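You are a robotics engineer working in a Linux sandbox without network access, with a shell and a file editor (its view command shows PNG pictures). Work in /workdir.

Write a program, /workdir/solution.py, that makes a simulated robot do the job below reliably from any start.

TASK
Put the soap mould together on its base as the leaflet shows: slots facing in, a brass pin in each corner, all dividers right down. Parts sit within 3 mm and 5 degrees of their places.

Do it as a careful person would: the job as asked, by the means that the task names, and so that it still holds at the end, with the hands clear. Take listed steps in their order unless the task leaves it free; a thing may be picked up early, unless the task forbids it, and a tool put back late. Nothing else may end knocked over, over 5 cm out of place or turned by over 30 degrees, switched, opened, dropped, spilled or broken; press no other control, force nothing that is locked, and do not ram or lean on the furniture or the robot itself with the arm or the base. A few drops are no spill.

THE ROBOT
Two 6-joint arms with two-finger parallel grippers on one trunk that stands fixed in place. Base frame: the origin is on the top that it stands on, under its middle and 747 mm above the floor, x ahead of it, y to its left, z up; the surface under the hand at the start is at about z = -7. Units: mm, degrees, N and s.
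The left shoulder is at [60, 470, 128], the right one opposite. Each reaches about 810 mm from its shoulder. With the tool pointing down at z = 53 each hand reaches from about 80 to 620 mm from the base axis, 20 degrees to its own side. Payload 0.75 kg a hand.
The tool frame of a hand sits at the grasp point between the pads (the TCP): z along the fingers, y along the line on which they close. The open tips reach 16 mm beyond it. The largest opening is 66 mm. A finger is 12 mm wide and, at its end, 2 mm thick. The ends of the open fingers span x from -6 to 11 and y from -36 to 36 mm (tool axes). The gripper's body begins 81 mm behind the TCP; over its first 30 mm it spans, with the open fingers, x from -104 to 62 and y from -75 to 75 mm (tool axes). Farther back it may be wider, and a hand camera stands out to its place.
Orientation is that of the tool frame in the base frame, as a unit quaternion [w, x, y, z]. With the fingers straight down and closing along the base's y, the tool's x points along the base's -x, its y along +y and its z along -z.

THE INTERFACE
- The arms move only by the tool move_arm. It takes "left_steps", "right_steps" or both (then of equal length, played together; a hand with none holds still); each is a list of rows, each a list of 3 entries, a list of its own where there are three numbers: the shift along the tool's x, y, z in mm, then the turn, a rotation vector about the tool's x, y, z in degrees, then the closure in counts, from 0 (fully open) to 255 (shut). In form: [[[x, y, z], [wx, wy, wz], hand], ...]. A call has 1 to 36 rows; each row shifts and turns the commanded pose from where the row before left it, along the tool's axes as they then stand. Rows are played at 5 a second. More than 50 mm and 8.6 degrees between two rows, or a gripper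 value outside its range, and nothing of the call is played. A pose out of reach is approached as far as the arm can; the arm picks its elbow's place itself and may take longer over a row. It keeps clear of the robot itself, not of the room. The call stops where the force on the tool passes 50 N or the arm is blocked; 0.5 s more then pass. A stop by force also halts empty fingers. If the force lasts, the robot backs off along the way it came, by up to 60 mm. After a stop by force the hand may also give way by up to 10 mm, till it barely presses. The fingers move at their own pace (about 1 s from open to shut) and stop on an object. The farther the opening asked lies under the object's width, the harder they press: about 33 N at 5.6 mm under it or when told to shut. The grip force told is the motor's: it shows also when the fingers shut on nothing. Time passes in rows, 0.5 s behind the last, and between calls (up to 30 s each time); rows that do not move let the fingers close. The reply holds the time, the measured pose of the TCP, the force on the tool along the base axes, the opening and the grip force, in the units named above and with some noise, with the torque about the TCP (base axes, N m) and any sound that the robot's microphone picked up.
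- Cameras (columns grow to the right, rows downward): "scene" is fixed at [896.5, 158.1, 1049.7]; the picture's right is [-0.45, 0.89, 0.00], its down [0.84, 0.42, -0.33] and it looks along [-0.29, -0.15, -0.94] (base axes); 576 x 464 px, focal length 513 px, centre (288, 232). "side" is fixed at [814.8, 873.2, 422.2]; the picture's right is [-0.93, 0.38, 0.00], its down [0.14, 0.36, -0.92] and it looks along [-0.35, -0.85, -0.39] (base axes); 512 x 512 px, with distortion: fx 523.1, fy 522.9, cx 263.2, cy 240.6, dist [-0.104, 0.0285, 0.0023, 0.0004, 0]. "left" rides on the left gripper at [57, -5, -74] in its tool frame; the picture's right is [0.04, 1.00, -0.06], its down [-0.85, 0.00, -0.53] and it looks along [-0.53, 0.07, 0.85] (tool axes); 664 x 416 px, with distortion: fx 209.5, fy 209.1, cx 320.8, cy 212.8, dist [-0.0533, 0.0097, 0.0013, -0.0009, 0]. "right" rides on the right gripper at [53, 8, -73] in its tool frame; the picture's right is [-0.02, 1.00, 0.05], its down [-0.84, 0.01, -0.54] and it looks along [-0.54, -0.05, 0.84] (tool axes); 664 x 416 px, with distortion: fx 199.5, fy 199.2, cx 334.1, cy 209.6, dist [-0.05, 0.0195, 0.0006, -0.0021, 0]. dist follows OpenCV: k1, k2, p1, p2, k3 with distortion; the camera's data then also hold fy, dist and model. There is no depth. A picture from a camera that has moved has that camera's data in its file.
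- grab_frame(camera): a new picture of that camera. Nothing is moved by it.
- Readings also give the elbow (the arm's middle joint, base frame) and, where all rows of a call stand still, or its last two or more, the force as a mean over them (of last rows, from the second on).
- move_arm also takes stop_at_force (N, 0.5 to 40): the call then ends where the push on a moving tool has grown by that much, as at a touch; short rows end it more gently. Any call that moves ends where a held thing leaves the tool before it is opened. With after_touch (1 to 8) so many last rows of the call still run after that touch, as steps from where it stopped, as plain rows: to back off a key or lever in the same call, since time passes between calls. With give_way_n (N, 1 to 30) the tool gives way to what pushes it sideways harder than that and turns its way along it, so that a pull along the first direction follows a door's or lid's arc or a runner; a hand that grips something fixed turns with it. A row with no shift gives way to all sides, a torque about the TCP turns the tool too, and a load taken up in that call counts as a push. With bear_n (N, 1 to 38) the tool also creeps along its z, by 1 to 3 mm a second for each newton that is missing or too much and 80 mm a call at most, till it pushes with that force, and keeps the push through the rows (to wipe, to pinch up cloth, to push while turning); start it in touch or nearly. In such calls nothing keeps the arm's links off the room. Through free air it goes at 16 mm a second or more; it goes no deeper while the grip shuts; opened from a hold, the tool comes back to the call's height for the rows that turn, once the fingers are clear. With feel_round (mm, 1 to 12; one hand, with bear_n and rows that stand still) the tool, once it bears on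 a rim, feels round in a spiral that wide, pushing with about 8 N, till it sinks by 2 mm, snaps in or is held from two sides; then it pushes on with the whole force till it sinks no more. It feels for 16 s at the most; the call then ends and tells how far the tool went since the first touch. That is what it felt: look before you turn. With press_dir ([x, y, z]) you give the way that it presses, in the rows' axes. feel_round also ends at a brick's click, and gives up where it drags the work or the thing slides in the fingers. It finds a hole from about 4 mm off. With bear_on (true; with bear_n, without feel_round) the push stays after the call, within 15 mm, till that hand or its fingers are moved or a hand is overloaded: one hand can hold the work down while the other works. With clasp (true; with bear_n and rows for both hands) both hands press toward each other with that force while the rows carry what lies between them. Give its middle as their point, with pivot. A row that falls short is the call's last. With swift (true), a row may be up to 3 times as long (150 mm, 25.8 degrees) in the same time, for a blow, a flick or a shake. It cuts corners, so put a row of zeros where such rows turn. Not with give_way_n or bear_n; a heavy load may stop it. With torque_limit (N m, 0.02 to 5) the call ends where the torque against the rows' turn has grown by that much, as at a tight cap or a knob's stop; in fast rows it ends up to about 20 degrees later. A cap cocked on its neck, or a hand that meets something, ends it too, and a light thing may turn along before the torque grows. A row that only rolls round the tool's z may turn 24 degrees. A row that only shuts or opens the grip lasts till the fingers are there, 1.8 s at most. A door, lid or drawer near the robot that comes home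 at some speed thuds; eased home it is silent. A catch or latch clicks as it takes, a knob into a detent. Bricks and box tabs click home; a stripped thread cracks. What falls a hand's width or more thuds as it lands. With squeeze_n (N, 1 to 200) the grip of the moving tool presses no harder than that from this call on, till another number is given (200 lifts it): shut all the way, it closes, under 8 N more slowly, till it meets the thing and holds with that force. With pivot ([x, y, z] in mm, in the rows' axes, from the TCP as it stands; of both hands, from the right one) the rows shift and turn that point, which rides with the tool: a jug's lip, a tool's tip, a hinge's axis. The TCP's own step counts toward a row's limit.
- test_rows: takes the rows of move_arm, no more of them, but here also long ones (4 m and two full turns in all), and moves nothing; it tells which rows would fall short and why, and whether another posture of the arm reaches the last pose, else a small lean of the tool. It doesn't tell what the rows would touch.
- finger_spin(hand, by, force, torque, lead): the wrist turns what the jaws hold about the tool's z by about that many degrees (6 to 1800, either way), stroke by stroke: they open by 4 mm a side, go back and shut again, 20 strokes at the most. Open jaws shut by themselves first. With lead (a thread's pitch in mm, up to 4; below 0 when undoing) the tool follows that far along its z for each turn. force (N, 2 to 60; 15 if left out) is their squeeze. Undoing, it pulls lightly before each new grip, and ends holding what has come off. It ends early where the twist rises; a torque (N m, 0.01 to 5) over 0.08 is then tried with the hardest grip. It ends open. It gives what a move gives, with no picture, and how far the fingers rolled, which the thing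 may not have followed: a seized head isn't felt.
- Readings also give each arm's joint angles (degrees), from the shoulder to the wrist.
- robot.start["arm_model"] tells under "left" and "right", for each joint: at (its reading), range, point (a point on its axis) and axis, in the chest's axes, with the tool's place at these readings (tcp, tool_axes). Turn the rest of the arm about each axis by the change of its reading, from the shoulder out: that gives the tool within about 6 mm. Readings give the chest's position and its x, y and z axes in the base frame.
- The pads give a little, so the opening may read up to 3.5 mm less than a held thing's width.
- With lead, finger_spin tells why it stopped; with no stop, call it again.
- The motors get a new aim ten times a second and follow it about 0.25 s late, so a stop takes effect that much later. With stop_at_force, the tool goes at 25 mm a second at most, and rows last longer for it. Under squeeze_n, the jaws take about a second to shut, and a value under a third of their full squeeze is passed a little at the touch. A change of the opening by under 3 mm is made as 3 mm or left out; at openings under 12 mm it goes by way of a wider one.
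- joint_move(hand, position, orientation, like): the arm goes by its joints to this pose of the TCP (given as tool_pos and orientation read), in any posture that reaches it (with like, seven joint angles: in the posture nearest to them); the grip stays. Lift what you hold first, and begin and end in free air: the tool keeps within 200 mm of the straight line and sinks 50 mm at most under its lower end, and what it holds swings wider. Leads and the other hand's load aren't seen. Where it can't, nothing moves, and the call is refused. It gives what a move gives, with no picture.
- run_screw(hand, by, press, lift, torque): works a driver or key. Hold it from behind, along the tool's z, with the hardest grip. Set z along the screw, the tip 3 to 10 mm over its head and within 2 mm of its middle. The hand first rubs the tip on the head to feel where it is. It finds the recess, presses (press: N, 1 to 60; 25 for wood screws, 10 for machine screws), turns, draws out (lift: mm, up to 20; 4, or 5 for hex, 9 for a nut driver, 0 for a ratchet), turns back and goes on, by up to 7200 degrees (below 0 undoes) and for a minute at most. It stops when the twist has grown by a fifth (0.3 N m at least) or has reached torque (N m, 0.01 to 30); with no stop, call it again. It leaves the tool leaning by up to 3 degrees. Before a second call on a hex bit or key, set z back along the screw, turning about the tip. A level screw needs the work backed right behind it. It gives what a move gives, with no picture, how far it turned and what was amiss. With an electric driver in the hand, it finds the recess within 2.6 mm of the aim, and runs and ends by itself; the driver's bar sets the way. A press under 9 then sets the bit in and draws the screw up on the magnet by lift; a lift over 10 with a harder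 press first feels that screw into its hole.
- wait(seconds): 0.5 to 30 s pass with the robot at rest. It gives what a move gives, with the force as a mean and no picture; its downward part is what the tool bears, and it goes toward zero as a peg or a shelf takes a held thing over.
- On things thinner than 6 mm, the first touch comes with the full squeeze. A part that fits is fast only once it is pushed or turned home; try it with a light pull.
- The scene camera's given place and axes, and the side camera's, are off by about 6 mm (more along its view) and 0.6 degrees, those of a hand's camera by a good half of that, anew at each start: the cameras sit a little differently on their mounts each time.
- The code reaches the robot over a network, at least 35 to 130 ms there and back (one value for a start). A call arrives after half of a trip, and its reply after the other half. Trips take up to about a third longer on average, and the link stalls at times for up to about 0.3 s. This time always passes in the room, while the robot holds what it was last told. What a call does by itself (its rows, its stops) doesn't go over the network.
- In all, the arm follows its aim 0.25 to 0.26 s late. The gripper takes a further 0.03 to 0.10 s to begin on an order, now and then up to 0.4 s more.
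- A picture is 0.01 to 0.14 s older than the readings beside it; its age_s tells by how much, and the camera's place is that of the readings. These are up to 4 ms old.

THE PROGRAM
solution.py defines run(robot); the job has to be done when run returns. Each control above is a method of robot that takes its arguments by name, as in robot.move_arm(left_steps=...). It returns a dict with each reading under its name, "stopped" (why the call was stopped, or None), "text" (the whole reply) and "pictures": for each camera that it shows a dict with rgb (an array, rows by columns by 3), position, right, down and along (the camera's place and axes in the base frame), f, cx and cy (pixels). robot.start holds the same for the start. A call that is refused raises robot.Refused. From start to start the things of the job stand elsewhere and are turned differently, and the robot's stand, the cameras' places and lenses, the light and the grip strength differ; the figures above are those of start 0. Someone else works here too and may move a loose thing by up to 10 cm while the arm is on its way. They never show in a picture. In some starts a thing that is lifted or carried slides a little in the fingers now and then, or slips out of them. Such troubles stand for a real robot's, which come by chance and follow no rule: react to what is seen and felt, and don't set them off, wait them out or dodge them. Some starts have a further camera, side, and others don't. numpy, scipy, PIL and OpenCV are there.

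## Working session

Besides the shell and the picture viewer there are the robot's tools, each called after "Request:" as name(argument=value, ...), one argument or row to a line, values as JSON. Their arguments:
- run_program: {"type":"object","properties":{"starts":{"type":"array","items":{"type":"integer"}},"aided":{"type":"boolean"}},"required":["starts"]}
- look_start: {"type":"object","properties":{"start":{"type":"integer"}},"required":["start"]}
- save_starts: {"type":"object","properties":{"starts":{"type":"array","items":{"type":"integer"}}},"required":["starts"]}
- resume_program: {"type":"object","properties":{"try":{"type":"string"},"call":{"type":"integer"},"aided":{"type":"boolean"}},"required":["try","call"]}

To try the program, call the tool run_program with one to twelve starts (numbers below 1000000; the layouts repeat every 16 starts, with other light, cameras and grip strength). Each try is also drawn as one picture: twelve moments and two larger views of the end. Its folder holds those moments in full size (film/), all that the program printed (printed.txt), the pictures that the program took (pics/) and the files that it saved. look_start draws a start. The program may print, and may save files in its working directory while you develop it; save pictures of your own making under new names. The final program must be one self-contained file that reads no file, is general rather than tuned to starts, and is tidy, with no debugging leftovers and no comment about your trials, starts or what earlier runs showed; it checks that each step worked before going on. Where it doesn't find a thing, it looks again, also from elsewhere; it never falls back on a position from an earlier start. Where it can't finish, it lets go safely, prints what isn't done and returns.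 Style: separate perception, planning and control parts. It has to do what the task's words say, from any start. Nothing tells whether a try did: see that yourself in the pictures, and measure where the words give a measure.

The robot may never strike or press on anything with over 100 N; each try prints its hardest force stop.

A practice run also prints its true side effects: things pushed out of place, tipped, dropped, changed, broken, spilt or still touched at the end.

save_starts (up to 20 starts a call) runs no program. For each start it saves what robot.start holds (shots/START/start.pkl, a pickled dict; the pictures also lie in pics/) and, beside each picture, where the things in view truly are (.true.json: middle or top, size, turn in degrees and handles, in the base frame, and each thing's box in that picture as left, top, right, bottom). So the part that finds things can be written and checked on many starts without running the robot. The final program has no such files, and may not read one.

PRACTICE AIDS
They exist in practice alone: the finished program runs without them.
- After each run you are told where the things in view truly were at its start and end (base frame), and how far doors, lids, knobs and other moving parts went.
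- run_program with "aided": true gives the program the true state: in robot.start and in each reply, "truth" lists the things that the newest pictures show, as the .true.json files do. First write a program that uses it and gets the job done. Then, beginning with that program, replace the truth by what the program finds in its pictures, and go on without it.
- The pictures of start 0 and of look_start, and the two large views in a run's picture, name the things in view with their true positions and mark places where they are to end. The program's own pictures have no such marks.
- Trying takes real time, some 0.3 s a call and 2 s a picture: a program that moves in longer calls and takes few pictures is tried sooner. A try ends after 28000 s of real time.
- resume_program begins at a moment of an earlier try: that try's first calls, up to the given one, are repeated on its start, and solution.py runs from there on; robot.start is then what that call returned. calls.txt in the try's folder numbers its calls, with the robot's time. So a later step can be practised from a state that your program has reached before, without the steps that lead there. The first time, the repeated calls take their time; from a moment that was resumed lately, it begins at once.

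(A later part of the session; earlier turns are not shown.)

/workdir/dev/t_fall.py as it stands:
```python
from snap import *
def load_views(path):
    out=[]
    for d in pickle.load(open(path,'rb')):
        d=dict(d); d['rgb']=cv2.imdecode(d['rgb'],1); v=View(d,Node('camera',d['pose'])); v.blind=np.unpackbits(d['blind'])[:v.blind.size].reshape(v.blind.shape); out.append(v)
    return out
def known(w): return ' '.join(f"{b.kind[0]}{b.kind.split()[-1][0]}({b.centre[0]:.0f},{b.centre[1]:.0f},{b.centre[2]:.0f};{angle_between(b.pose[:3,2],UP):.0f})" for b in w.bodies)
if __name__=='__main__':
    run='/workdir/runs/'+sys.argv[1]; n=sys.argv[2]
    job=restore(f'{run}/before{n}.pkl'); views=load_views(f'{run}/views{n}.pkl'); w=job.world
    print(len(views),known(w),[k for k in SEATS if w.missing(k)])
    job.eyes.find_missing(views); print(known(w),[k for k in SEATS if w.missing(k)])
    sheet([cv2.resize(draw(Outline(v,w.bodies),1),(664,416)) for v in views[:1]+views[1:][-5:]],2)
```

Request:
run_program(
  starts=[49,52,55,60,63,66,69,91],
)

```text
start 49: the program ran to its end; ended at 1332 s after 728 calls; force stops 0; side effects: none; picture: runs/028_start49/film.png
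truly, at the start (base frame, mm): soap mould base middle [540.0, 11.0, 18.0], turned 99.0 degrees; long mould wall middle [548.0, -380.0, 32.0], turned 18.0 degrees; short mould wall middle [506.0, -248.0, 32.0], turned 18.0 degrees; long mould wall middle [534.0, -336.0, 32.0], turned 18.0 degrees; short mould wall middle [492.0, -204.0, 32.0], turned 18.0 degrees; long divider middle [520.0, -292.0, 30.0], turned 18.0 degrees; cross divider middle [373.0, 298.0, 38.0], turned -67.0 degrees; brass corner pin middle [627.0, 267.0, 4.0], turned -100.0 degrees; cross divider middle [416.0, 300.0, 38.0], turned -87.0 degrees; brass corner pin middle [561.0, 284.0, 44.0], turned 93.0 degrees; cross divider middle [459.0, 303.0, 38.0], turned -87.0 degrees; brass corner pin middle [559.0, 332.0, 44.0], turned 93.0 degrees; cross divider middle [502.0, 305.0, 38.0], turned -87.0 degrees; brass corner pin middle [561.0, 425.0, 4.0], turned 47.0 degrees; soap mould leaflet middle [208.0, -8.0, 131.0], turned 79.0 degrees; divider board middle [469.0, 303.0, 18.0], turned 93.0 degrees
truly, at the end (base frame, mm): soap mould base middle [502.0, 25.0, 18.0], turned 78.0 degrees; long mould wall middle [572.0, 11.0, 52.0], turned 78.0 degrees; short mould wall middle [479.0, -89.0, 52.0], turned -12.0 degrees; long mould wall middle [433.0, 40.0, 52.0], turned -102.0 degrees; short mould wall middle [526.0, 139.0, 52.0], turned 168.0 degrees; long divider middle [503.0, 25.0, 54.0], turned 79.0 degrees; cross divider middle [489.0, -39.0, 63.0], turned 169.0 degrees; brass corner pin middle [549.0, -103.0, 54.0], turned 76.0 degrees; cross divider middle [499.0, 4.0, 63.0], turned -11.0 degrees; brass corner pin middle [596.0, 124.0, 54.0], turned -14.0 degrees; cross divider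 middle [507.0, 47.0, 63.0], turned -11.0 degrees; brass corner pin middle [456.0, 153.0, 54.0], turned -102.0 degrees; cross divider middle [516.0, 89.0, 63.0], turned -12.0 degrees; brass corner pin middle [409.0, -74.0, 54.0], turned -169.0 degrees; divider board middle [468.0, 303.0, 18.0], turned 93.0 degrees
The mould is assembled.

start 52: the program ran to its end; ended at 2003 s after 1182 calls; force stops 0; side effects: none; picture: runs/028_start52/film.png
truly, at the start (base frame, mm): soap mould base middle [459.0, -43.0, 12.0], turned 109.0 degrees; long mould wall middle [441.0, -493.0, 27.0], turned -12.0 degrees; short mould wall middle [482.0, -348.0, 27.0], turned -12.0 degrees; long mould wall middle [452.0, -444.0, 27.0], turned -12.0 degrees; short mould wall middle [483.0, -298.0, 27.0], turned -12.0 degrees; long divider middle [453.0, -388.0, 25.0], turned -5.0 degrees; cross divider middle [372.0, 269.0, 34.0], turned -90.0 degrees; brass corner pin middle [618.0, 161.0, 21.0], turned 84.0 degrees; cross divider middle [448.0, 237.0, 34.0], turned 81.0 degrees; brass corner pin middle [588.0, 223.0, 40.0], turned 39.0 degrees; cross divider middle [480.0, 256.0, 34.0], turned -93.0 degrees; brass corner pin middle [589.0, 277.0, 40.0], turned 87.0 degrees; cross divider middle [533.0, 249.0, 34.0], turned -86.0 degrees; brass corner pin middle [552.0, 363.0, 4.0], turned -135.0 degrees; soap mould leaflet middle [164.0, -91.0, 123.0], turned 85.0 degrees; mould wall board middle [462.0, -395.0, 4.0], turned 78.0 degrees
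truly, at the end (base frame, mm): soap mould base middle [427.0, -26.0, 12.0], turned 88.0 degrees; long mould wall middle [350.0, -24.0, 49.0], turned -92.0 degrees; short mould wall middle [431.0, 99.0, 49.0], turned 178.0 degrees; long mould wall middle [504.0, -29.0, 49.0], turned 88.0 degrees; short mould wall middle [422.0, -152.0, 49.0], turned -2.0 degrees; long divider middle [427.0, -26.0, 52.0], turned 88.0 degrees; cross divider middle [430.0, 44.0, 61.0], turned -2.0 degrees; brass corner pin middle [508.0, 96.0, 52.0], turned 153.0 degrees; cross divider middle [428.0, -3.0, 61.0], turned -2.0 degrees; brass corner pin middle [344.0, -149.0, 52.0], turned 15.0 degrees; cross divider middle [424.0, -97.0, 61.0], turned 178.0 degrees; brass corner pin middle [354.0, 102.0, 52.0], turned 160.0 degrees; cross divider middle [426.0, -50.0, 61.0], turned -2.0 degrees; brass corner pin middle [499.0, -155.0, 52.0], turned -89.0 degrees; mould wall board middle [460.0, -396.0, 4.0], turned 78.0 degrees
The mould is assembled.

start 55: the program ran to its end; ended at 1350 s after 724 calls; force stops 0; side effects: none; picture: runs/028_start55/film.png
truly, at the start (base frame, mm): soap mould base middle [526.0, 68.0, 18.0], turned -159.0 degrees; long mould wall middle [570.0, -316.0, 33.0], turned 1.0 degrees; short mould wall middle [568.0, -173.0, 33.0], turned 1.0 degrees; long mould wall middle [569.0, -268.0, 33.0], turned 1.0 degrees; short mould wall middle [568.0, -126.0, 33.0], turned 1.0 degrees; long divider middle [553.0, -217.0, 30.0], turned 8.0 degrees; cross divider middle [310.0, 321.0, 39.0], turned -82.0 degrees; brass corner pin middle [548.0, 259.0, 27.0], turned 33.0 degrees; cross divider middle [391.0, 322.0, 39.0],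 turned -86.0 degrees; brass corner pin middle [522.0, 333.0, 45.0], turned 101.0 degrees; cross divider middle [431.0, 332.0, 39.0], turned -76.0 degrees; brass corner pin middle [485.0, 399.0, 16.0], turned -170.0 degrees; cross divider middle [475.0, 342.0, 39.0], turned -78.0 degrees; brass corner pin middle [493.0, 446.0, 18.0], turned 105.0 degrees; soap mould leaflet middle [199.0, 23.0, 131.0], turned 106.0 degrees; divider board middle [425.0, 339.0, 18.0], turned 101.0 degrees
truly, at the end (base frame, mm): soap mould base middle [494.0, 83.0, 18.0], turned -159.0 degrees; long mould wall middle [468.0, 151.0, 54.0], turned -159.0 degrees; short mould wall middle [382.0, 39.0, 54.0], turned -69.0 degrees; long mould wall middle [521.0, 14.0, 54.0], turned 21.0 degrees; short mould wall middle [606.0, 127.0, 54.0], turned 111.0 degrees; long divider middle [495.0, 83.0, 56.0], turned -159.0 degrees; cross divider middle [474.0, 74.0, 65.0], turned -68.0 degrees; brass corner pin middle [579.0, 195.0, 56.0], turned -141.0 degrees; cross divider middle [516.0, 90.0, 65.0], turned 112.0 degrees; brass corner pin middle [355.0, 108.0, 56.0], turned -78.0 degrees; cross divider middle [558.0, 107.0, 65.0], turned 111.0 degrees; brass corner pin middle [410.0, -29.0, 56.0], turned 166.0 degrees; cross divider middle [432.0, 58.0, 65.0], turned -68.0 degrees; brass corner pin middle [633.0, 58.0, 56.0], turned 70.0 degrees; divider board middle [424.0, 339.0, 18.0], turned 101.0 degrees
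The mould is assembled.

start 60: the program ran to its end; ended at 1364 s after 596 calls; force stops 1, the hardest at 65 N; side effects: sm pin3 was dropped, not set down; picture: runs/028_start60/film.png
truly, at the start (base frame, mm): soap mould base middle [511.0, 98.0, 15.0], turned 3.0 degrees; long mould wall middle [487.0, -334.0, 31.0], turned -26.0 degrees; short mould wall middle [555.0, -199.0, 31.0], turned -27.0 degrees; long mould wall middle [510.0, -289.0, 31.0], turned -27.0 degrees; short mould wall middle [578.0, -155.0, 31.0], turned -27.0 degrees; long divider middle [532.0, -244.0, 28.0], turned -26.0 degrees; cross divider middle [341.0, 350.0, 38.0], turned -86.0 degrees; brass corner pin middle [585.0, 278.0, 14.0], turned 2.0 degrees; cross divider middle [404.0, 352.0, 38.0], turned -90.0 degrees; brass corner pin middle [561.0, 326.0, 44.0], turned 90.0 degrees; cross divider middle [466.0, 354.0, 38.0], turned -87.0 degrees; brass corner pin middle [561.0, 378.0, 44.0], turned 90.0 degrees; cross divider middle [498.0, 352.0, 38.0], turned 90.0 degrees; brass corner pin middle [579.0, 467.0, 1.0], turned -119.0 degrees; divider board middle [462.0, 352.0, 15.0], turned 90.0 degrees; soap mould leaflet middle [181.0, -44.0, 127.0], turned 95.0 degrees
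truly, at the end (base frame, mm): soap mould base middle [484.0, 78.0, 15.0], turned 19.0 degrees; long mould wall middle [509.0, 4.0, 53.0], turned 19.0 degrees; short mould wall middle [605.0, 119.0, 53.0], turned 109.0 degrees; long mould wall middle [460.0, 152.0, 53.0], turned -161.0 degrees; short mould wall middle [364.0, 38.0, 53.0], turned -72.0 degrees; long divider middle [531.0, -246.0, 28.0], turned -26.0 degrees; cross divider middle [342.0, 350.0, 38.0], turned -86.0 degrees; brass corner pin middle [629.0, 45.0, 56.0], turned 64.0 degrees; cross divider middle [404.0, 352.0, 38.0], turned -90.0 degrees; brass corner pin middle [388.0, -36.0, 56.0], turned 34.0 degrees; cross divider middle [466.0, 354.0, 38.0], turned -87.0 degrees; brass corner pin middle [340.0, 112.0, 56.0], turned 70.0 degrees; cross divider middle [499.0, 352.0, 38.0], turned 90.0 degrees; brass corner pin middle [361.0, 683.0, 1.0], turned -52.0 degrees; divider board middle [462.0, 352.0, 15.0], turned 90.0 degrees
Giving up: no pin is seen.
Not done: a pin is not in its place; a long divider is not in its place; a cross divider is not in its place; a cross divider is not in its place; a cross divider is not in its place; a cross divider is not in its place

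start 63: the program ran to its end; ended at 1477 s after 779 calls; force stops 0; side effects: none; picture: runs/028_start63/film.png
truly, at the start (base frame, mm): soap mould base middle [492.0, 89.0, 11.0], turned -179.0 degrees; long mould wall middle [510.0, -344.0, 26.0], turned -1.0 degrees; short mould wall middle [514.0, -195.0, 26.0], turned -1.0 degrees; long mould wall middle [512.0, -295.0, 26.0], turned -1.0 degrees; short mould wall middle [515.0, -146.0, 26.0], turned -1.0 degrees; long divider middle [513.0, -245.0, 24.0], turned -1.0 degrees; cross divider middle [314.0, 366.0, 33.0], turned -95.0 degrees; brass corner pin middle [565.0, 325.0, -3.0], turned 177.0 degrees; cross divider middle [360.0, 360.0, 33.0], turned -95.0 degrees; brass corner pin middle [523.0, 355.0, 39.0], turned 92.0 degrees; cross divider middle [414.0, 377.0, 33.0], turned -88.0 degrees; brass corner pin middle [522.0, 407.0, 39.0], turned 92.0 degrees; cross divider middle [458.0, 359.0, 33.0], turned -113.0 degrees; brass corner pin middle [520.0, 458.0, 39.0], turned 92.0 degrees; soap mould leaflet middle [175.0, 36.0, 123.0], turned 91.0 degrees; mould wall board middle [513.0, -245.0, 4.0], turned 89.0 degrees
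truly, at the end (base frame, mm): soap mould base middle [470.0, 62.0, 11.0], turned -162.0 degrees; long mould wall middle [446.0, 135.0, 48.0], turned -162.0 degrees; short mould wall middle [351.0, 23.0, 48.0], turned -72.0 degrees; long mould wall middle [494.0, -11.0, 48.0], turned 18.0 degrees; short mould wall middle [590.0, 100.0, 48.0], turned 108.0 degrees; long divider middle [471.0, 61.0, 51.0], turned 18.0 degrees; cross divider middle [404.0, 40.0, 60.0], turned 108.0 degrees; brass corner pin middle [614.0, 27.0, 51.0], turned 33.0 degrees; cross divider middle [493.0, 69.0, 60.0], turned 108.0 degrees; brass corner pin middle [566.0, 173.0, 51.0], turned -169.0 degrees; cross divider middle [448.0, 55.0, 60.0], turned 108.0 degrees; brass corner pin middle [327.0, 96.0, 51.0], turned -76.0 degrees; cross divider middle [537.0, 82.0, 60.0], turned -72.0 degrees; brass corner pin middle [375.0, -50.0, 51.0], turned 12.0 degrees; divider board middle [423.0, 378.0, 11.0], turned 92.0 degrees
The mould is assembled.

start 66: the program ran to its end; ended at 1943 s after 899 calls; force stops 0; side effects: none; picture: runs/028_start66/film.png
truly, at the start (base frame, mm): soap mould base middle [494.0, -83.0, 21.0], turned -103.0 degrees; long mould wall middle [441.0, -486.0, 37.0], turned -12.0 degrees; short mould wall middle [474.0, -335.0, 37.0], turned -12.0 degrees; long mould wall middle [452.0, -436.0, 37.0], turned -12.0 degrees; short mould wall middle [485.0, -285.0, 37.0], turned -12.0 degrees; long divider middle [463.0, -386.0, 34.0], turned -12.0 degrees; cross divider middle [432.0, 252.0, 44.0], turned -105.0 degrees; brass corner pin middle [566.0, 112.0, 16.0], turned 134.0 degrees; cross divider middle [466.0, 254.0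, 44.0], turned -102.0 degrees; brass corner pin middle [625.0, 172.0, 50.0], turned 75.0 degrees; cross divider middle [525.0, 226.0, 44.0], turned -105.0 degrees; brass corner pin middle [618.0, 235.0, 19.0], turned -13.0 degrees; cross divider middle [578.0, 215.0, 44.0], turned -112.0 degrees; brass corner pin middle [626.0, 300.0, 16.0], turned 160.0 degrees; soap mould leaflet middle [182.0, 5.0, 132.0], turned 71.0 degrees; mould wall board middle [463.0, -386.0, 13.0], turned 78.0 degrees
truly, at the end (base frame, mm): soap mould base middle [468.0, -77.0, 21.0], turned -109.0 degrees; long mould wall middle [392.0, -51.0, 59.0], turned -109.0 degrees; short mould wall middle [427.0, -200.0, 59.0], turned -19.0 degrees; long mould wall middle [543.0, -102.0, 59.0], turned 71.0 degrees; short mould wall middle [509.0, 46.0, 59.0], turned 161.0 degrees; long divider middle [468.0, -76.0, 62.0], turned 72.0 degrees; cross divider middle [445.0, -145.0, 72.0], turned 162.0 degrees; brass corner pin middle [502.0, -224.0, 62.0], turned -7.0 degrees; cross divider middle [355.0, 62.0, 1.0], turned 77.0 degrees; brass corner pin middle [434.0, 72.0, 62.0], turned -48.0 degrees; cross divider middle [490.0, -8.0, 72.0], turned 161.0 degrees; brass corner pin middle [351.0, -174.0, 62.0], turned 147.0 degrees; cross divider middle [476.0, -54.0, 72.0], turned -18.0 degrees; brass corner pin middle [584.0, 21.0, 62.0], turned 49.0 degrees; mould wall board middle [463.0, -386.0, 13.0], turned 78.0 degrees
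Giving up: no cross divider can be reached.
Not done: a cross divider is not in its place

start 69: the program ran to its end; ended at 1592 s after 801 calls; force stops 0; side effects: none; picture: runs/028_start69/film.png
truly, at the start (base frame, mm): soap mould base middle [487.0, 45.0, 15.0], turned 7.0 degrees; long mould wall middle [471.0, -346.0, 30.0], turned 11.0 degrees; short mould wall middle [445.0, -207.0, 30.0], turned 11.0 degrees; long mould wall middle [462.0, -299.0, 30.0], turned 11.0 degrees; short mould wall middle [436.0, -161.0, 30.0], turned 11.0 degrees; long divider middle [454.0, -253.0, 28.0], turned 11.0 degrees; cross divider middle [377.0, 342.0, 37.0], turned 83.0 degrees; brass corner pin middle [539.0, 220.0, 12.0], turned 53.0 degrees; cross divider middle [437.0, 332.0, 37.0], turned 65.0 degrees; brass corner pin middle [572.0, 280.0, 42.0], turned 83.0 degrees; cross divider middle [485.0, 314.0, 37.0], turned -97.0 degrees; brass corner pin middle [554.0, 335.0, 14.0], turned 22.0 degrees; cross divider middle [517.0, 312.0, 37.0], turned -97.0 degrees; brass corner pin middle [534.0, 401.0, 11.0], turned -10.0 degrees; soap mould leaflet middle [177.0, -1.0, 129.0], turned 90.0 degrees; divider board middle [483.0, 315.0, 15.0], turned 83.0 degrees
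truly, at the end (base frame, mm): soap mould base middle [473.0, 9.0, 15.0], turned 25.0 degrees; long mould wall middle [504.0, -57.0, 51.0], turned 25.0 degrees; short mould wall middle [366.0, -41.0, 51.0], turned -65.0 degrees; long mould wall middle [443.0, 75.0, 51.0], turned -155.0 degrees; short mould wall middle [581.0, 59.0, 51.0], turned 115.0 degrees; long divider middle [474.0, 9.0, 53.0], turned 25.0 degrees; cross divider middle [534.0, 37.0, 62.0], turned 115.0 degrees; brass corner pin middle [550.0, 125.0, 53.0], turned -144.0 degrees; cross divider middle [453.0, 0.0, 62.0], turned -65.0 degrees; brass corner pin middle [335.0, 25.0, 53.0], turned -155.0 degrees; cross divider middle [474.0, 329.0, 23.0], turned -95.0 degrees; brass corner pin middle [611.0, -7.0, 53.0], turned 7.0 degrees; cross divider middle [414.0, -19.0, 62.0], turned 115.0 degrees; brass corner pin middle [396.0, -107.0, 53.0], turned 120.0 degrees; divider board middle [449.0, 334.0, 15.0], turned 85.0 degrees
Giving up: no cross divider can be reached.
Not done: a cross divider is not in its place

start 91: the program ran to its end; ended at 1601 s after 826 calls; force stops 0; side effects: none; picture: runs/028_start91/film.png
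truly, at the start (base frame, mm): soap mould base middle [495.0, -72.0, 18.0], turned 0.0 degrees; long mould wall middle [506.0, -453.0, 32.0], turned 6.0 degrees; short mould wall middle [491.0, -317.0, 32.0], turned 6.0 degrees; long mould wall middle [501.0, -408.0, 32.0], turned 6.0 degrees; short mould wall middle [487.0, -271.0, 32.0], turned 6.0 degrees; long divider middle [489.0, -376.0, 30.0], turned 6.0 degrees; cross divider middle [442.0, 220.0, 38.0], turned -97.0 degrees; brass corner pin middle [646.0, 97.0, 5.0], turned -60.0 degrees; cross divider middle [485.0, 215.0, 38.0], turned -97.0 degrees; brass corner pin middle [624.0, 176.0, 44.0], turned 83.0 degrees; cross divider middle [527.0, 210.0, 38.0], turned -97.0 degrees; brass corner pin middle [630.0, 221.0, 44.0], turned 157.0 degrees; cross divider middle [550.0, 219.0, 38.0], turned 81.0 degrees; brass corner pin middle [606.0, 270.0, 31.0], turned -78.0 degrees; soap mould leaflet middle [193.0, -84.0, 131.0], turned 79.0 degrees; divider board middle [537.0, 209.0, 18.0], turned 83.0 degrees
truly, at the end (base frame, mm): soap mould base middle [459.0, -66.0, 18.0], turned -12.0 degrees; long mould wall middle [445.0, -135.0, 52.0], turned -12.0 degrees; short mould wall middle [346.0, -43.0, 52.0], turned -102.0 degrees; long mould wall middle [473.0, 3.0, 52.0], turned 168.0 degrees; short mould wall middle [572.0, -89.0, 52.0], turned 78.0 degrees; long divider middle [459.0, -66.0, 54.0], turned 169.0 degrees; cross divider middle [438.0, -62.0, 63.0], turned 79.0 degrees; brass corner pin middle [558.0, -158.0, 54.0], turned -166.0 degrees; cross divider middle [396.0, -53.0, 63.0], turned 78.0 degrees; brass corner pin middle [332.0, -112.0, 54.0], turned -37.0 degrees; cross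 divider middle [523.0, -78.0, 63.0], turned -102.0 degrees; brass corner pin middle [360.0, 27.0, 54.0], turned 172.0 degrees; cross divider middle [550.0, 230.0, 25.0], turned 88.0 degrees; brass corner pin middle [586.0, -20.0, 54.0], turned -112.0 degrees; mould wall board middle [496.0, -362.0, 11.0], turned 96.0 degrees
Giving up: no cross divider can be reached.
Not done: a cross divider is not in its place
```

```bash
cd /workdir; cat dev/sum.sh; bash dev/sum.sh 028 | cut -c1-200
```

```text
for d in runs/$1_start*; do echo "== $d H=$(grep -c HAND_OVER $d/log.txt)"; grep -E 'TROUBLE|!!|REPAIR|PUSH_DOWN|failed|PUT_DOWN|SCRAPE|INSERT|Traceback' $d/log.txt | awk '/INSERT/{last=$0; next} {if(last){print last; last=""}; print}' | cut -c1-130; grep END $d/log.txt | cut -c1-260; done
== runs/028_start49 H=4
  77   202  INSERT right seat(long wall 0,-74)
 107   257    TROUBLE the long wall is not seen where it should be
 468   867  INSERT right seat(long divider 0,0)
 488   896     failed
 521   943 REPAIR seat(long divider 0,0)
 728  1332 END cpu 267 lw[0.3 0.5 0.2] lw[1.0 0.5 0.4] sw[0.5 -0.1 0.3] sw[0.7 0.3 0.2] pp[0.3 0.2 0.0] pp[0.8 1.2 0.0] pp[0.7 -0.6 0.0] pp[0.8 0.6 0.0] ld[1.0 0.7 0.2] cd[0.8 0.4 0.4] cd[0.8 0.6 0.3]
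== runs/028_start52 H=3
 506   915  INSERT left seat(cross divider 68,0)
 550   987 REPAIR seat(cross divider 68,0)
 570  1027  INSERT left seat(cross divider 23,0)
 598  1073 REPAIR seat(cross divider 23,0)
 622  1122  INSERT left seat(cross divider -23,0)
 639  1152     failed
 705  1255  INSERT right seat(cross divider -68,0)
 738  1312     failed
 757  1337     failed
 771  1357     failed
 836  1438     failed
 839  1440   TROUBLE the cross divider does not go in
 853  1493  INSERT right seat(cross divider -68,0)
 920  1597     failed
 989  1685     failed
1011  1712     failed
1077  1798     failed
1080  1800   TROUBLE the cross divider does not go in
1182  2003 END cpu 358 lw[1.6 0.2 0.2] lw[0.6 0.2 0.2] sw[0.5 1.1 0.5] sw[0.4 0.8 0.3] pp[0.3 0.4 0.0] pp[0.7 0.2 0.0] pp[0.6 -0.4 0.0] pp[1.0 -0.2 0.0] ld[0.6 0.4 0.2] cd[1.8 1.9 0.9] cd[0.6 1.7 0.3]
== runs/028_start55 H=6
 630  1169  INSERT left seat(cross divider -23,0)
 664  1227 REPAIR seat(cross divider -23,0)
 724  1350 END cpu 257 lw[1.2 0.3 0.4] lw[0.3 0.5 0.2] sw[1.1 0.2 0.5] sw[0.5 0.0 0.8] pp[1.3 0.1 0.0] pp[0.6 -0.1 0.0] pp[1.1 0.3 0.0] pp[0.8 -1.1 0.0] ld[0.6 1.0 0.3] cd[0.3 1.0 0.1] cd[0.9 0.6 0.4]
== runs/028_start60 H=4
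 378   751  INSERT left seat(pin 121,-74)
 422   824  PUT_DOWN left [257.2 250.0 -4.8]/-0/83
 440   868     !! stopped in row 1 (left hand): the force on the tool passed its limit at 65 N (the readings are from after the st
 440   868     TROUBLE the left arm stopped: stopped in row 1 (left hand): the force on the tool passed its limit at 65 N (the rea
 447   896  !! heard: thud
 480   988  TROUBLE no pin is seen
 519  1110  TROUBLE no pin is seen
 558  1233  TROUBLE no pin is seen
 595  1351  TROUBLE no pin is seen
 596  1364 END cpu 336 lw[0.3 0.1 0.0] lw[0.7 -0.0 0.6] sw[0.2 0.0 0.2] sw[0.0 -0.0 0.0] pp[0.8 0.5 0.0] pp[0.4 -0.5 0.0] pp[1.0 -0.9 0.0] pp- ld- cd- cd- cd- cd-
== runs/028_start63 H=4
 525   967  INSERT left seat(cross divider -68,0)
 579  1058   TROUBLE the cross divider is not seen where it should be
 595  1113   TROUBLE the cross divider is not seen where it should be
 609  1164  PUT_DOWN left [420.0 230.0 -10.1]/180/0
 779  1477 END cpu 265 lw[0.4 0.0 0.6] lw[0.9 0.2 0.5] sw[1.0 0.4 0.6] sw[0.6 -0.3 0.8] pp[0.4 0.1 0.0] pp[1.0 -0.5 0.0] pp[0.8 0.9 0.0] pp[0.7 -0.4 0.0] ld[0.6 0.6 0.2] cd[0.4 0.1 0.3] cd[0.5 -0.0 0.
== runs/028_start66 H=8
  66   192  INSERT right seat(long wall 0,74)
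  99   246    !! stopped in row 9 (right hand): the held thing left the tool; the commanded pose is now the measured one
  99   246    TROUBLE the right arm stopped: stopped in row 9 (right hand): the held thing left the tool; the commanded pose is no
 367   728  INSERT right seat(pin -121,-74)
 425   831 PUT_DOWN left [220.0 310.0 -2.4]/0/0
 510   987  INSERT right seat(long divider 0,0)
 540  1037 REPAIR seat(long divider 0,0)
 560  1084  INSERT left seat(cross divider 68,0)
 595  1140 REPAIR seat(cross divider 68,0)
 633  1228    TROUBLE the cross divider is not between the fingers
 658  1295    TROUBLE the cross divider is not between the fingers
 686  1369    TROUBLE the cross divider is not between the fingers
 698  1405  PUT_DOWN left [340.0 50.0 -2.4]/-120/0
 707  1434   !! left hand out of reach, approached as far as the arm can: row 1 (row 1: the arm can't take that pose from this pos
 709  1436   TROUBLE the cross divider is not seen where it should be
 813  1662  INSERT right seat(cross divider 23,0)
 855  1748   TROUBLE no cross divider can be reached
 866  1783   TROUBLE no cross divider can be reached
 877  1832   TROUBLE no cross divider can be reached
 887  1879   TROUBLE no cross divider can be reached
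 898  1923   TROUBLE no cross divider can be reached
 899  1943 END cpu 414 lw[0.4 0.0 0.6] lw[0.6 0.1 0.2] sw[0.1 -0.0 0.2] sw[0.3 0.0 0.1] pp[0.4 0.2 0.0] pp[1.0 0.5 0.0] pp[0.1 -0.7 0.0] pp[1.0 0.0 0.0] ld[2.1 0.2 0.2] cd[1.6 1.5 0.5] cd- cd[1.1 0.9 
== runs/028_start69 H=4
  77   215  INSERT right seat(long wall 0,74)
 109   266    !! stopped in row 10 (right hand): the held thing left the tool; the commanded pose is now the measured one
 109   266    TROUBLE the right arm stopped: stopped in row 10 (right hand): the held thing left the tool; the commanded pose is n
 197   436  INSERT right seat(short wall 121,0)
 234   498    !! stopped in row 9 (right hand): the held thing left the tool; the commanded pose is now the measured one
 234   498    TROUBLE the right arm stopped: stopped in row 9 (right hand): the held thing left the tool; the commanded pose is no
 383   768  INSERT right seat(pin 121,74)
 429   850 PUT_DOWN left [220.0 310.0 -3.3]/0/0
 515  1002  INSERT right seat(pin -121,74)
 545  1043   !! right hand out of reach, approached as far as the arm can: row 1 (row 1: the arm can't take that pose from this po
 658  1217  INSERT left seat(cross divider 68,0)
 688  1271    TROUBLE the cross divider is not seen where it should be
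 709  1334  INSERT left seat(cross divider -68,0)
 757  1414   TROUBLE no cross divider can be reached
 768  1450   TROUBLE no cross divider can be reached
 778  1491   TROUBLE no cross divider can be reached
 789  1535   TROUBLE no cross divider can be reached
 800  1574   TROUBLE no cross divider can be reached
 801  1592 END cpu 332 lw[0.7 0.0 0.6] lw[0.4 0.1 0.5] sw[0.4 0.0 0.1] sw[0.2 0.0 0.2] pp[1.3 0.0 0.0] pp[1.3 -0.3 0.0] pp[1.3 -1.0 0.0] pp[0.7 -0.3 0.0] ld[0.9 0.4 0.1] cd[1.4 1.1 0.3] cd- cd[1.3 0.5
== runs/028_start91 H=3
 510   918  INSERT right seat(long divider 0,0)
 527   945     failed
 572  1013  INSERT left seat(cross divider 68,0)
 584  1037     failed
 621  1083 REPAIR seat(cross divider 68,0)
 644  1134  INSERT left seat(cross divider 23,0)
 679  1195    TROUBLE the cross divider is not seen where it should be
 720  1294  INSERT right seat(cross divider -68,0)
 767  1371    !! stopped in row 3 (left hand): the held thing left the tool; the commanded pose is now the measured one
 767  1371    TROUBLE the left arm stopped: stopped in row 3 (left hand): the held thing left the tool; the commanded pose is now 
 794  1455   TROUBLE no cross divider can be reached
 804  1499   TROUBLE no cross divider can be reached
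 815  1544   TROUBLE no cross divider can be reached
 825  1582   TROUBLE no cross divider can be reached
 826  1601 END cpu 403 lw[0.6 0.1 0.3] lw[0.2 0.0 0.2] sw[0.1 0.0 0.1] sw[0.2 -0.0 0.2] pp[2.2 -1.6 0.0] pp[0.7 0.3 0.0] pp[0.7 0.0 0.0] pp[0.9 -0.4 0.0] ld[0.5 1.0 0.3] cd[1.1 1.3 0.4] cd- cd[0.8 0.2
```

```bash
cd /workdir; cat > dev/show.sh <<'E'
grep -v ' \. aim' /workdir/runs/$1/log.txt | awk -v a=$2 -v b=$3 '($1+0>=a && $1+0<=b)' | sed -e 's/known:.*\(pb([^)]*)\).*lw([^)]*)/known: \1/' | cut -c1-${4:-190}; echo
E
bash dev/show.sh 028_start69 684 709 230; bash dev/show.sh 028_start69 744 770 230; bash dev/show.sh 028_start91 675 720 230;  bash dev/show.sh 028_start91 755 796 230
```

```text
 685  1260   o118 ev 0.90 0.60 d [-0.1 -0.0 0.3 -0.0 0.1 -0.0] r 2 1 rel [-0.1 0.8 0.6 -0.0 -0.2 -0.1]
 686  1266 FETCH cross divider
 686  1266  PICK cost 0.7
 686  1266   PICK left cross divider@[486.8 314.4 38.0] g(pad[-37.1 0.0 30.2] z[0.3 0.0 -0.9] x[-0.9 0.0 -0.3] w3.9)
 688  1271    o119 ev 0.22 0.66 d [-1.5 0.1 0.0 -0.0 -0.2 -0.5] r 3
 688  1271    TROUBLE the cross divider is not seen where it should be
 690  1275 TAKE_STOCK
 692  1280  FOLLOW_STANDS 
 692  1280    moved ev 0.43 0.72 0.87
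 698  1301  FIND_MISSING 
 698  1301  o120 missing []
 698  1301   known: pb(488,316,17;0) sw(582,60,52;0) ll(202,6,129;0) cd(511,311,26;62)
 698  1301 FETCH cross divider
 698  1301  PICK cost 0.7
 698  1301   PICK left cross divider@[378.5 343.1 37.8] g(pad[37.1 0.0 30.2] z[-0.3 0.0 -0.9] x[-0.9 0.0 0.3] w3.9)
 701  1325    o121 ev 0.98 0.76 d [3.3 0.1 0.0 0.1 0.2 -0.5] r 1
 704  1328    o122 ev 0.97 0.77 d [-0.1 0.0 0.0 0.0 0.1 0.0] r 1
 706  1331    TAKE cross divider@[381.8 343.2 37.9] g(pad[37.1 0.0 30.2] z[-0.3 0.0 -0.9] x[-0.9 0.0 0.3] w3.9)
 707  1332      width 2.90 inhand [-0.5 0.0 -1.0 0.0 -0.1 0.0]
 709  1334    o123 ev 0.65 0.84 d [0.2 -0.1 -0.4 -0.0 0.7 -0.2] r 2
 709  1334 DELIVER left
 709  1334  INSERT left seat(cross divider -68,0)

 744  1381   o129 ev 0.81 0.61 d [0.1 0.3 0.0 -0.0 -0.2 -0.2] r 0 1 rel [1.1 0.6 0.9 -0.0 -0.2 -0.3]
 745  1387 FETCH cross divider
 745  1387  DRAG left pin board@[488.2 315.9 17.2] [-97.5 42.4 18.5]/90/180 15.602971787459383 [452.5 333.3 8.4]/-6/0
 748  1399   o130 ev 0.71 0.77 d [-0.8 0.9 -0.0 0.0 -0.0 0.1] r 1
 757  1414   o131 ev 0.70 0.74 d [-3.6 2.0 -0.0 0.0 -0.0 1.0] r 1
 757  1414 FETCH cross divider
 757  1414  PICK cost inf
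 757  1414   TROUBLE no cross divider can be reached
 759  1421 TAKE_STOCK
 762  1428  FOLLOW_STANDS 
 762  1428    moved ev 0.44 0.76 0.88
 768  1450  FIND_MISSING 
 768  1450  o132 missing []
 768  1450   known: pb(450,335,17;0) sw(582,60,52;0) ll(202,7,129;0) cd(475,330,25;62)
 768  1450 FETCH cross divider
 768  1450  PICK cost inf
 768  1450   TROUBLE no cross divider can be reached
 770  1466 TAKE_STOCK

 675  1180   o113 ev 0.71 0.68 d [-0.1 0.2 -0.4 -0.0 0.3 0.2] r 2 1 rel [0.5 0.3 0.2 -0.0 0.0 0.3]
 676  1186 FETCH cross divider
 676  1186  PICK cost 3.6
 676  1186   PICK left cross divider@[514.9 237.1 40.5] g(pad[0.0 0.0 45.5] z[0.8 0.0 -0.6] x[-0.6 0.0 -0.8] w3.8)
 679  1195    o114 ev 0.02 0.76 d [0.7 0.9 -0.1 1.0 0.1 -0.4] r 2
 679  1195    TROUBLE the cross divider is not seen where it should be
 681  1199 TAKE_STOCK
 683  1204  FOLLOW_STANDS 
 683  1204    moved wall board@[503.0 -356.9 6.5] ev 0.58 0.70 0.87
 689  1227  FIND_MISSING 
 689  1227  o115 missing []
 689  1227   known: pb(503,227,20;0) ll(218,-92,132;0) cd(527,235,28;63)
 689  1227 FETCH cross divider
 689  1227  PICK cost 3.1
 689  1227   PICK left cross divider@[492.5 227.2 40.7] g(pad[0.0 0.0 45.5] z[-0.8 0.0 -0.6] x[0.6 -0.0 -0.8] w3.8)
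 692  1250    o116 ev 0.64 0.72 d [0.3 -0.1 0.1 0.0 0.6 -0.1] r 1
 695  1252    o117 ev 0.52 0.72 d [0.0 0.2 -0.0 0.1 -0.0 0.0] r 1
 700  1259    TAKE cross divider@[492.9 227.2 40.8] g(pad[0.0 0.0 45.5] z[-0.8 0.0 -0.6] x[0.6 -0.0 -0.8] w3.8)
 701  1261      width 2.90 inhand [0.3 0.0 0.3 -0.0 0.3 0.0]
 703  1263    o118 ev 0.40 0.53 d [0.2 -0.1 0.3 0.5 0.4 -0.1] r 1
 703  1263 DELIVER left
 703  1263  HAND_OVER left right [390.0 0.0 142.4]/100/0 g(pad[-36.0 0.0 29.4] z[0.3 0.0 -0.9] x[0.9 -0.0 0.3] w3.8)
 707  1272   o119 ev 0.16 0.23 d [-0.2 -1.8 -0.1 0.9 -0.3 -1.6] r 1 1
 710  1276   o120 ev 0.18 0.25 d [1.3 -0.3 -2.7 0.4 -0.5 -0.1] r 2 2
 714  1282   TAKE cross divider@[388.0 1.3 172.0] g(pad[-36.0 0.0 29.4] z[0.3 0.0 -0.9] x[0.9 -0.0 0.3] w3.8)
 715  1284     width 2.60 inhand [-1.2 0.0 -0.3 0.0 -0.1 0.0]
 720  1294   o121 ev 0.44 0.68 d [0.2 0.1 -0.5 0.1 0.7 0.1] r 2
 720  1294 DELIVER right
 720  1294  INSERT right seat(cross divider -68,0)

 755  1355    o127 ev 0.63 0.68 d [-0.2 -0.6 0.5 -0.6 0.3 -0.2] r 1
 760  1360    o128 ev 0.61 0.66 d [-0.2 0.0 0.0 0.0 -0.1 -0.1] r 1
 765  1367    TAKE cross divider@[527.1 234.3 28.8] g(pad[-36.0 5.1 19.2] z[0.0 -1.0 -0.0] x[-1.0 -0.0 -0.0] w38.4)
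 766  1369      width 37.70 inhand [0.2 0.0 -0.8 0.0 -0.1 0.0]
 767  1371    !! stopped in row 3 (left hand): the held thing left the tool; the commanded pose is now the measured one
 767  1371    TROUBLE the left arm stopped: stopped in row 3 (left hand): the held thing left the tool; the commanded pose is now the measured one
 770  1376 TAKE_STOCK
 772  1381  FOLLOW_STANDS 
 772  1381    moved ev 0.48 0.67 0.88
 779  1404  FIND_MISSING 
 779  1404  o129 missing ['cross divider']
 785  1423  FIND_MISSING 
 785  1423  o130 missing ['cross divider']
 794  1455  FIND_MISSING 
 794  1455  o131 missing []
 794  1455   known: pb(505,225,20;0) ll(217,-92,132;0) cd(247,-189,5;90)
 794  1455 FETCH cross divider
 794  1455  PICK cost inf
 794  1455   TROUBLE no cross divider can be reached
 796  1478 TAKE_STOCK
```

```bash
cd /workdir; bash dev/show.sh 028_start69 640 660 200; bash dev/show.sh 028_start91 628 646 200; grep 'PICK [lr].*divider\|DRAG' runs/028_start{69,91}/log.txt | cut -c1-190; cat dev/at.py
```

```text
 640  1189    press -4.00 moved [-0.8 -0.1 -0.3]
 642  1189    o109 ev 0.69 0.59 d [0.1 0.5 -0.4 -0.0 0.0 0.1] r 2 1 rel [-0.9 -0.4 0.0 0.1 -0.3 -0.2]
 646  1194   o110 ev 0.92 0.55 d [0.1 0.2 0.2 -0.0 0.6 0.2] r 2 1 rel [-1.3 -0.2 0.2 -0.0 0.3 0.1]
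 647  1199 FETCH cross divider
 647  1199  PICK cost 0.6
 647  1199   PICK left cross divider@[220.7 309.6 25.3] g(pad[37.1 0.0 30.2] z[-0.2 0.0 -1.0] x[1.0 -0.0 -0.2] w3.9)
 649  1206    o111 ev 0.87 0.00 d [-0.4 -0.7 0.0 0.3 0.3 -0.1] r 0
 653  1210    o112 ev 0.81 0.00 d [0.1 0.1 0.0 0.0 0.0 0.1] r 0
 655  1213    TAKE cross divider@[220.4 309.1 25.3] g(pad[37.1 0.0 30.2] z[-0.2 0.0 -1.0] x[1.0 -0.0 -0.2] w3.9)
 656  1214      width 2.90 inhand [-0.4 0.0 -0.7 -0.0 -0.1 -0.0]
 658  1217    o113 ev 0.55 0.65 d [0.3 -0.1 -0.3 0.0 0.3 -0.1] r 0
 658  1217 DELIVER left
 658  1217  INSERT left seat(cross divider 68,0)
 659  1224   POST_WATCHER left seat(cross divider 68,0)
 660  1229     dist [190, 225] q [-52.6 38.1 52.2 -2.1 79.4 13.1]

 632  1110    fit cd[0.7 0.6 0.2]
 632  1110 FETCH cross divider
 632  1110  PICK cost 1.4
 632  1110   PICK left cross divider@[407.6 235.2 41.1] g(pad[36.0 0.0 29.4] z[-0.5 0.0 -0.9] x[0.9 -0.0 -0.5] w3.8)
 635  1123    o106 ev 0.66 0.55 d [0.2 -1.0 -0.0 -0.1 0.3 -0.1] r 2
 638  1126    o107 ev 0.52 0.52 d [0.1 -0.2 0.0 -0.0 -0.1 -0.1] r 2
 641  1130    TAKE cross divider@[407.9 234.0 41.1] g(pad[36.0 0.0 29.4] z[-0.5 0.0 -0.9] x[0.9 -0.0 -0.5] w3.8)
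 642  1131      width 2.60 inhand [0.1 -0.0 0.7 -0.0 -0.2 0.0]
 644  1134    o108 ev 0.37 0.51 d [-1.6 -0.2 -0.5 0.1 0.4 -0.0] r 3
 644  1134 DELIVER left
 644  1134  INSERT left seat(cross divider 23,0)

runs/028_start69/log.txt:  49   130  DRAG left base@[489.4 46.3 17.2] [115.5 -86.3 15.5]/180/180 9.751857367162115 [471.3 14.3 28.6]/-152/0
runs/028_start69/log.txt: 413   817   PICK left cross divider@[518.3 312.6 38.0] g(pad[0.0 0.0 46.8] z[0.0 0.0 -1.0] x[-1.0 0.0 -0.0] w3.9)
runs/028_start69/log.txt: 549  1051   PICK right long divider@[455.3 -251.9 29.7] g(pad[0.0 0.0 28.3] z[-0.5 0.0 -0.9] x[0.9 -0.0 -0.5] w3.9)
runs/028_start69/log.txt: 602  1125   PICK left cross divider@[438.3 332.2 38.1] g(pad[-37.1 0.0 30.2] z[0.2 0.0 -1.0] x[-1.0 0.0 -0.2] w3.9)
runs/028_start69/log.txt: 647  1199   PICK left cross divider@[220.7 309.6 25.3] g(pad[37.1 0.0 30.2] z[-0.2 0.0 -1.0] x[1.0 -0.0 -0.2] w3.9)
runs/028_start69/log.txt: 686  1266   PICK left cross divider@[486.8 314.4 38.0] g(pad[-37.1 0.0 30.2] z[0.3 0.0 -0.9] x[-0.9 0.0 -0.3] w3.9)
runs/028_start69/log.txt: 698  1301   PICK left cross divider@[378.5 343.1 37.8] g(pad[37.1 0.0 30.2] z[-0.3 0.0 -0.9] x[-0.9 0.0 0.3] w3.9)
runs/028_start69/log.txt: 745  1387  DRAG left pin board@[488.2 315.9 17.2] [-97.5 42.4 18.5]/90/180 15.602971787459383 [452.5 333.3 8.4]/-6/0
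runs/028_start91/log.txt:  64   193  DRAG right base@[500.0 -69.5 20.0] [128.4 43.5 15.5]/90/180 9.473139608975812 [461.6 -59.4 31.1]/170/0
runs/028_start91/log.txt: 424   772  DRAG left pin board@[538.3 210.9 20.0] [-94.7 47.9 18.5]/-90/180 15.1570233743613 [502.7 228.1 11.5]/-4/0
runs/028_start91/log.txt: 497   900   PICK right long divider@[494.8 -372.7 33.2] g(pad[0.0 0.0 27.5] z[-0.2 0.0 -1.0] x[-1.0 0.0 0.2] w3.8)
runs/028_start91/log.txt: 557   981   PICK left cross divider@[449.9 231.5 41.0] g(pad[-36.0 0.0 29.4] z[0.3 0.0 -0.9] x[0.9 -0.0 0.3] w3.8)
runs/028_start91/log.txt: 632  1110   PICK left cross divider@[407.6 235.2 41.1] g(pad[36.0 0.0 29.4] z[-0.5 0.0 -0.9] x[0.9 -0.0 -0.5] w3.8)
runs/028_start91/log.txt: 676  1186   PICK left cross divider@[514.9 237.1 40.5] g(pad[0.0 0.0 45.5] z[0.8 0.0 -0.6] x[-0.6 0.0 -0.8] w3.8)
runs/028_start91/log.txt: 689  1227   PICK left cross divider@[492.5 227.2 40.7] g(pad[0.0 0.0 45.5] z[-0.8 0.0 -0.6] x[0.6 -0.0 -0.8] w3.8)
runs/028_start91/log.txt: 752  1342   PICK left cross divider@[527.5 235.0 28.4] g(pad[-36.0 5.1 19.2] z[0.0 -1.0 -0.0] x[-1.0 -0.0 -0.0] w38.4)
# python at.py RUN:N:x,y,z ... : the 4 closest views of a point, one row each
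from t_fall import *
ims=[]
for a in sys.argv[1:]:
    r,n,p=a.split(':'); p=np.array(eval(p),float); views=load_views(f'/workdir/runs/{r}/views{n}.pkl')
    vs=sorted([v for v in views if v.sees(v.project(p))],key=lambda v:length(v.eye-p))[:4]
    row=[]
    for v in vs:
        rad=int(75*v.focal[0]/length(v.eye-p))+1; row.append(cv2.resize(around(v.rgb[...,::-1].astype(np.uint8),v.project(p),rad,1),(340,340),interpolation=cv2.INTER_CUBIC))
    ims+=row+[row[0]*0]*(4-len(row))
sheet(ims,4)
```

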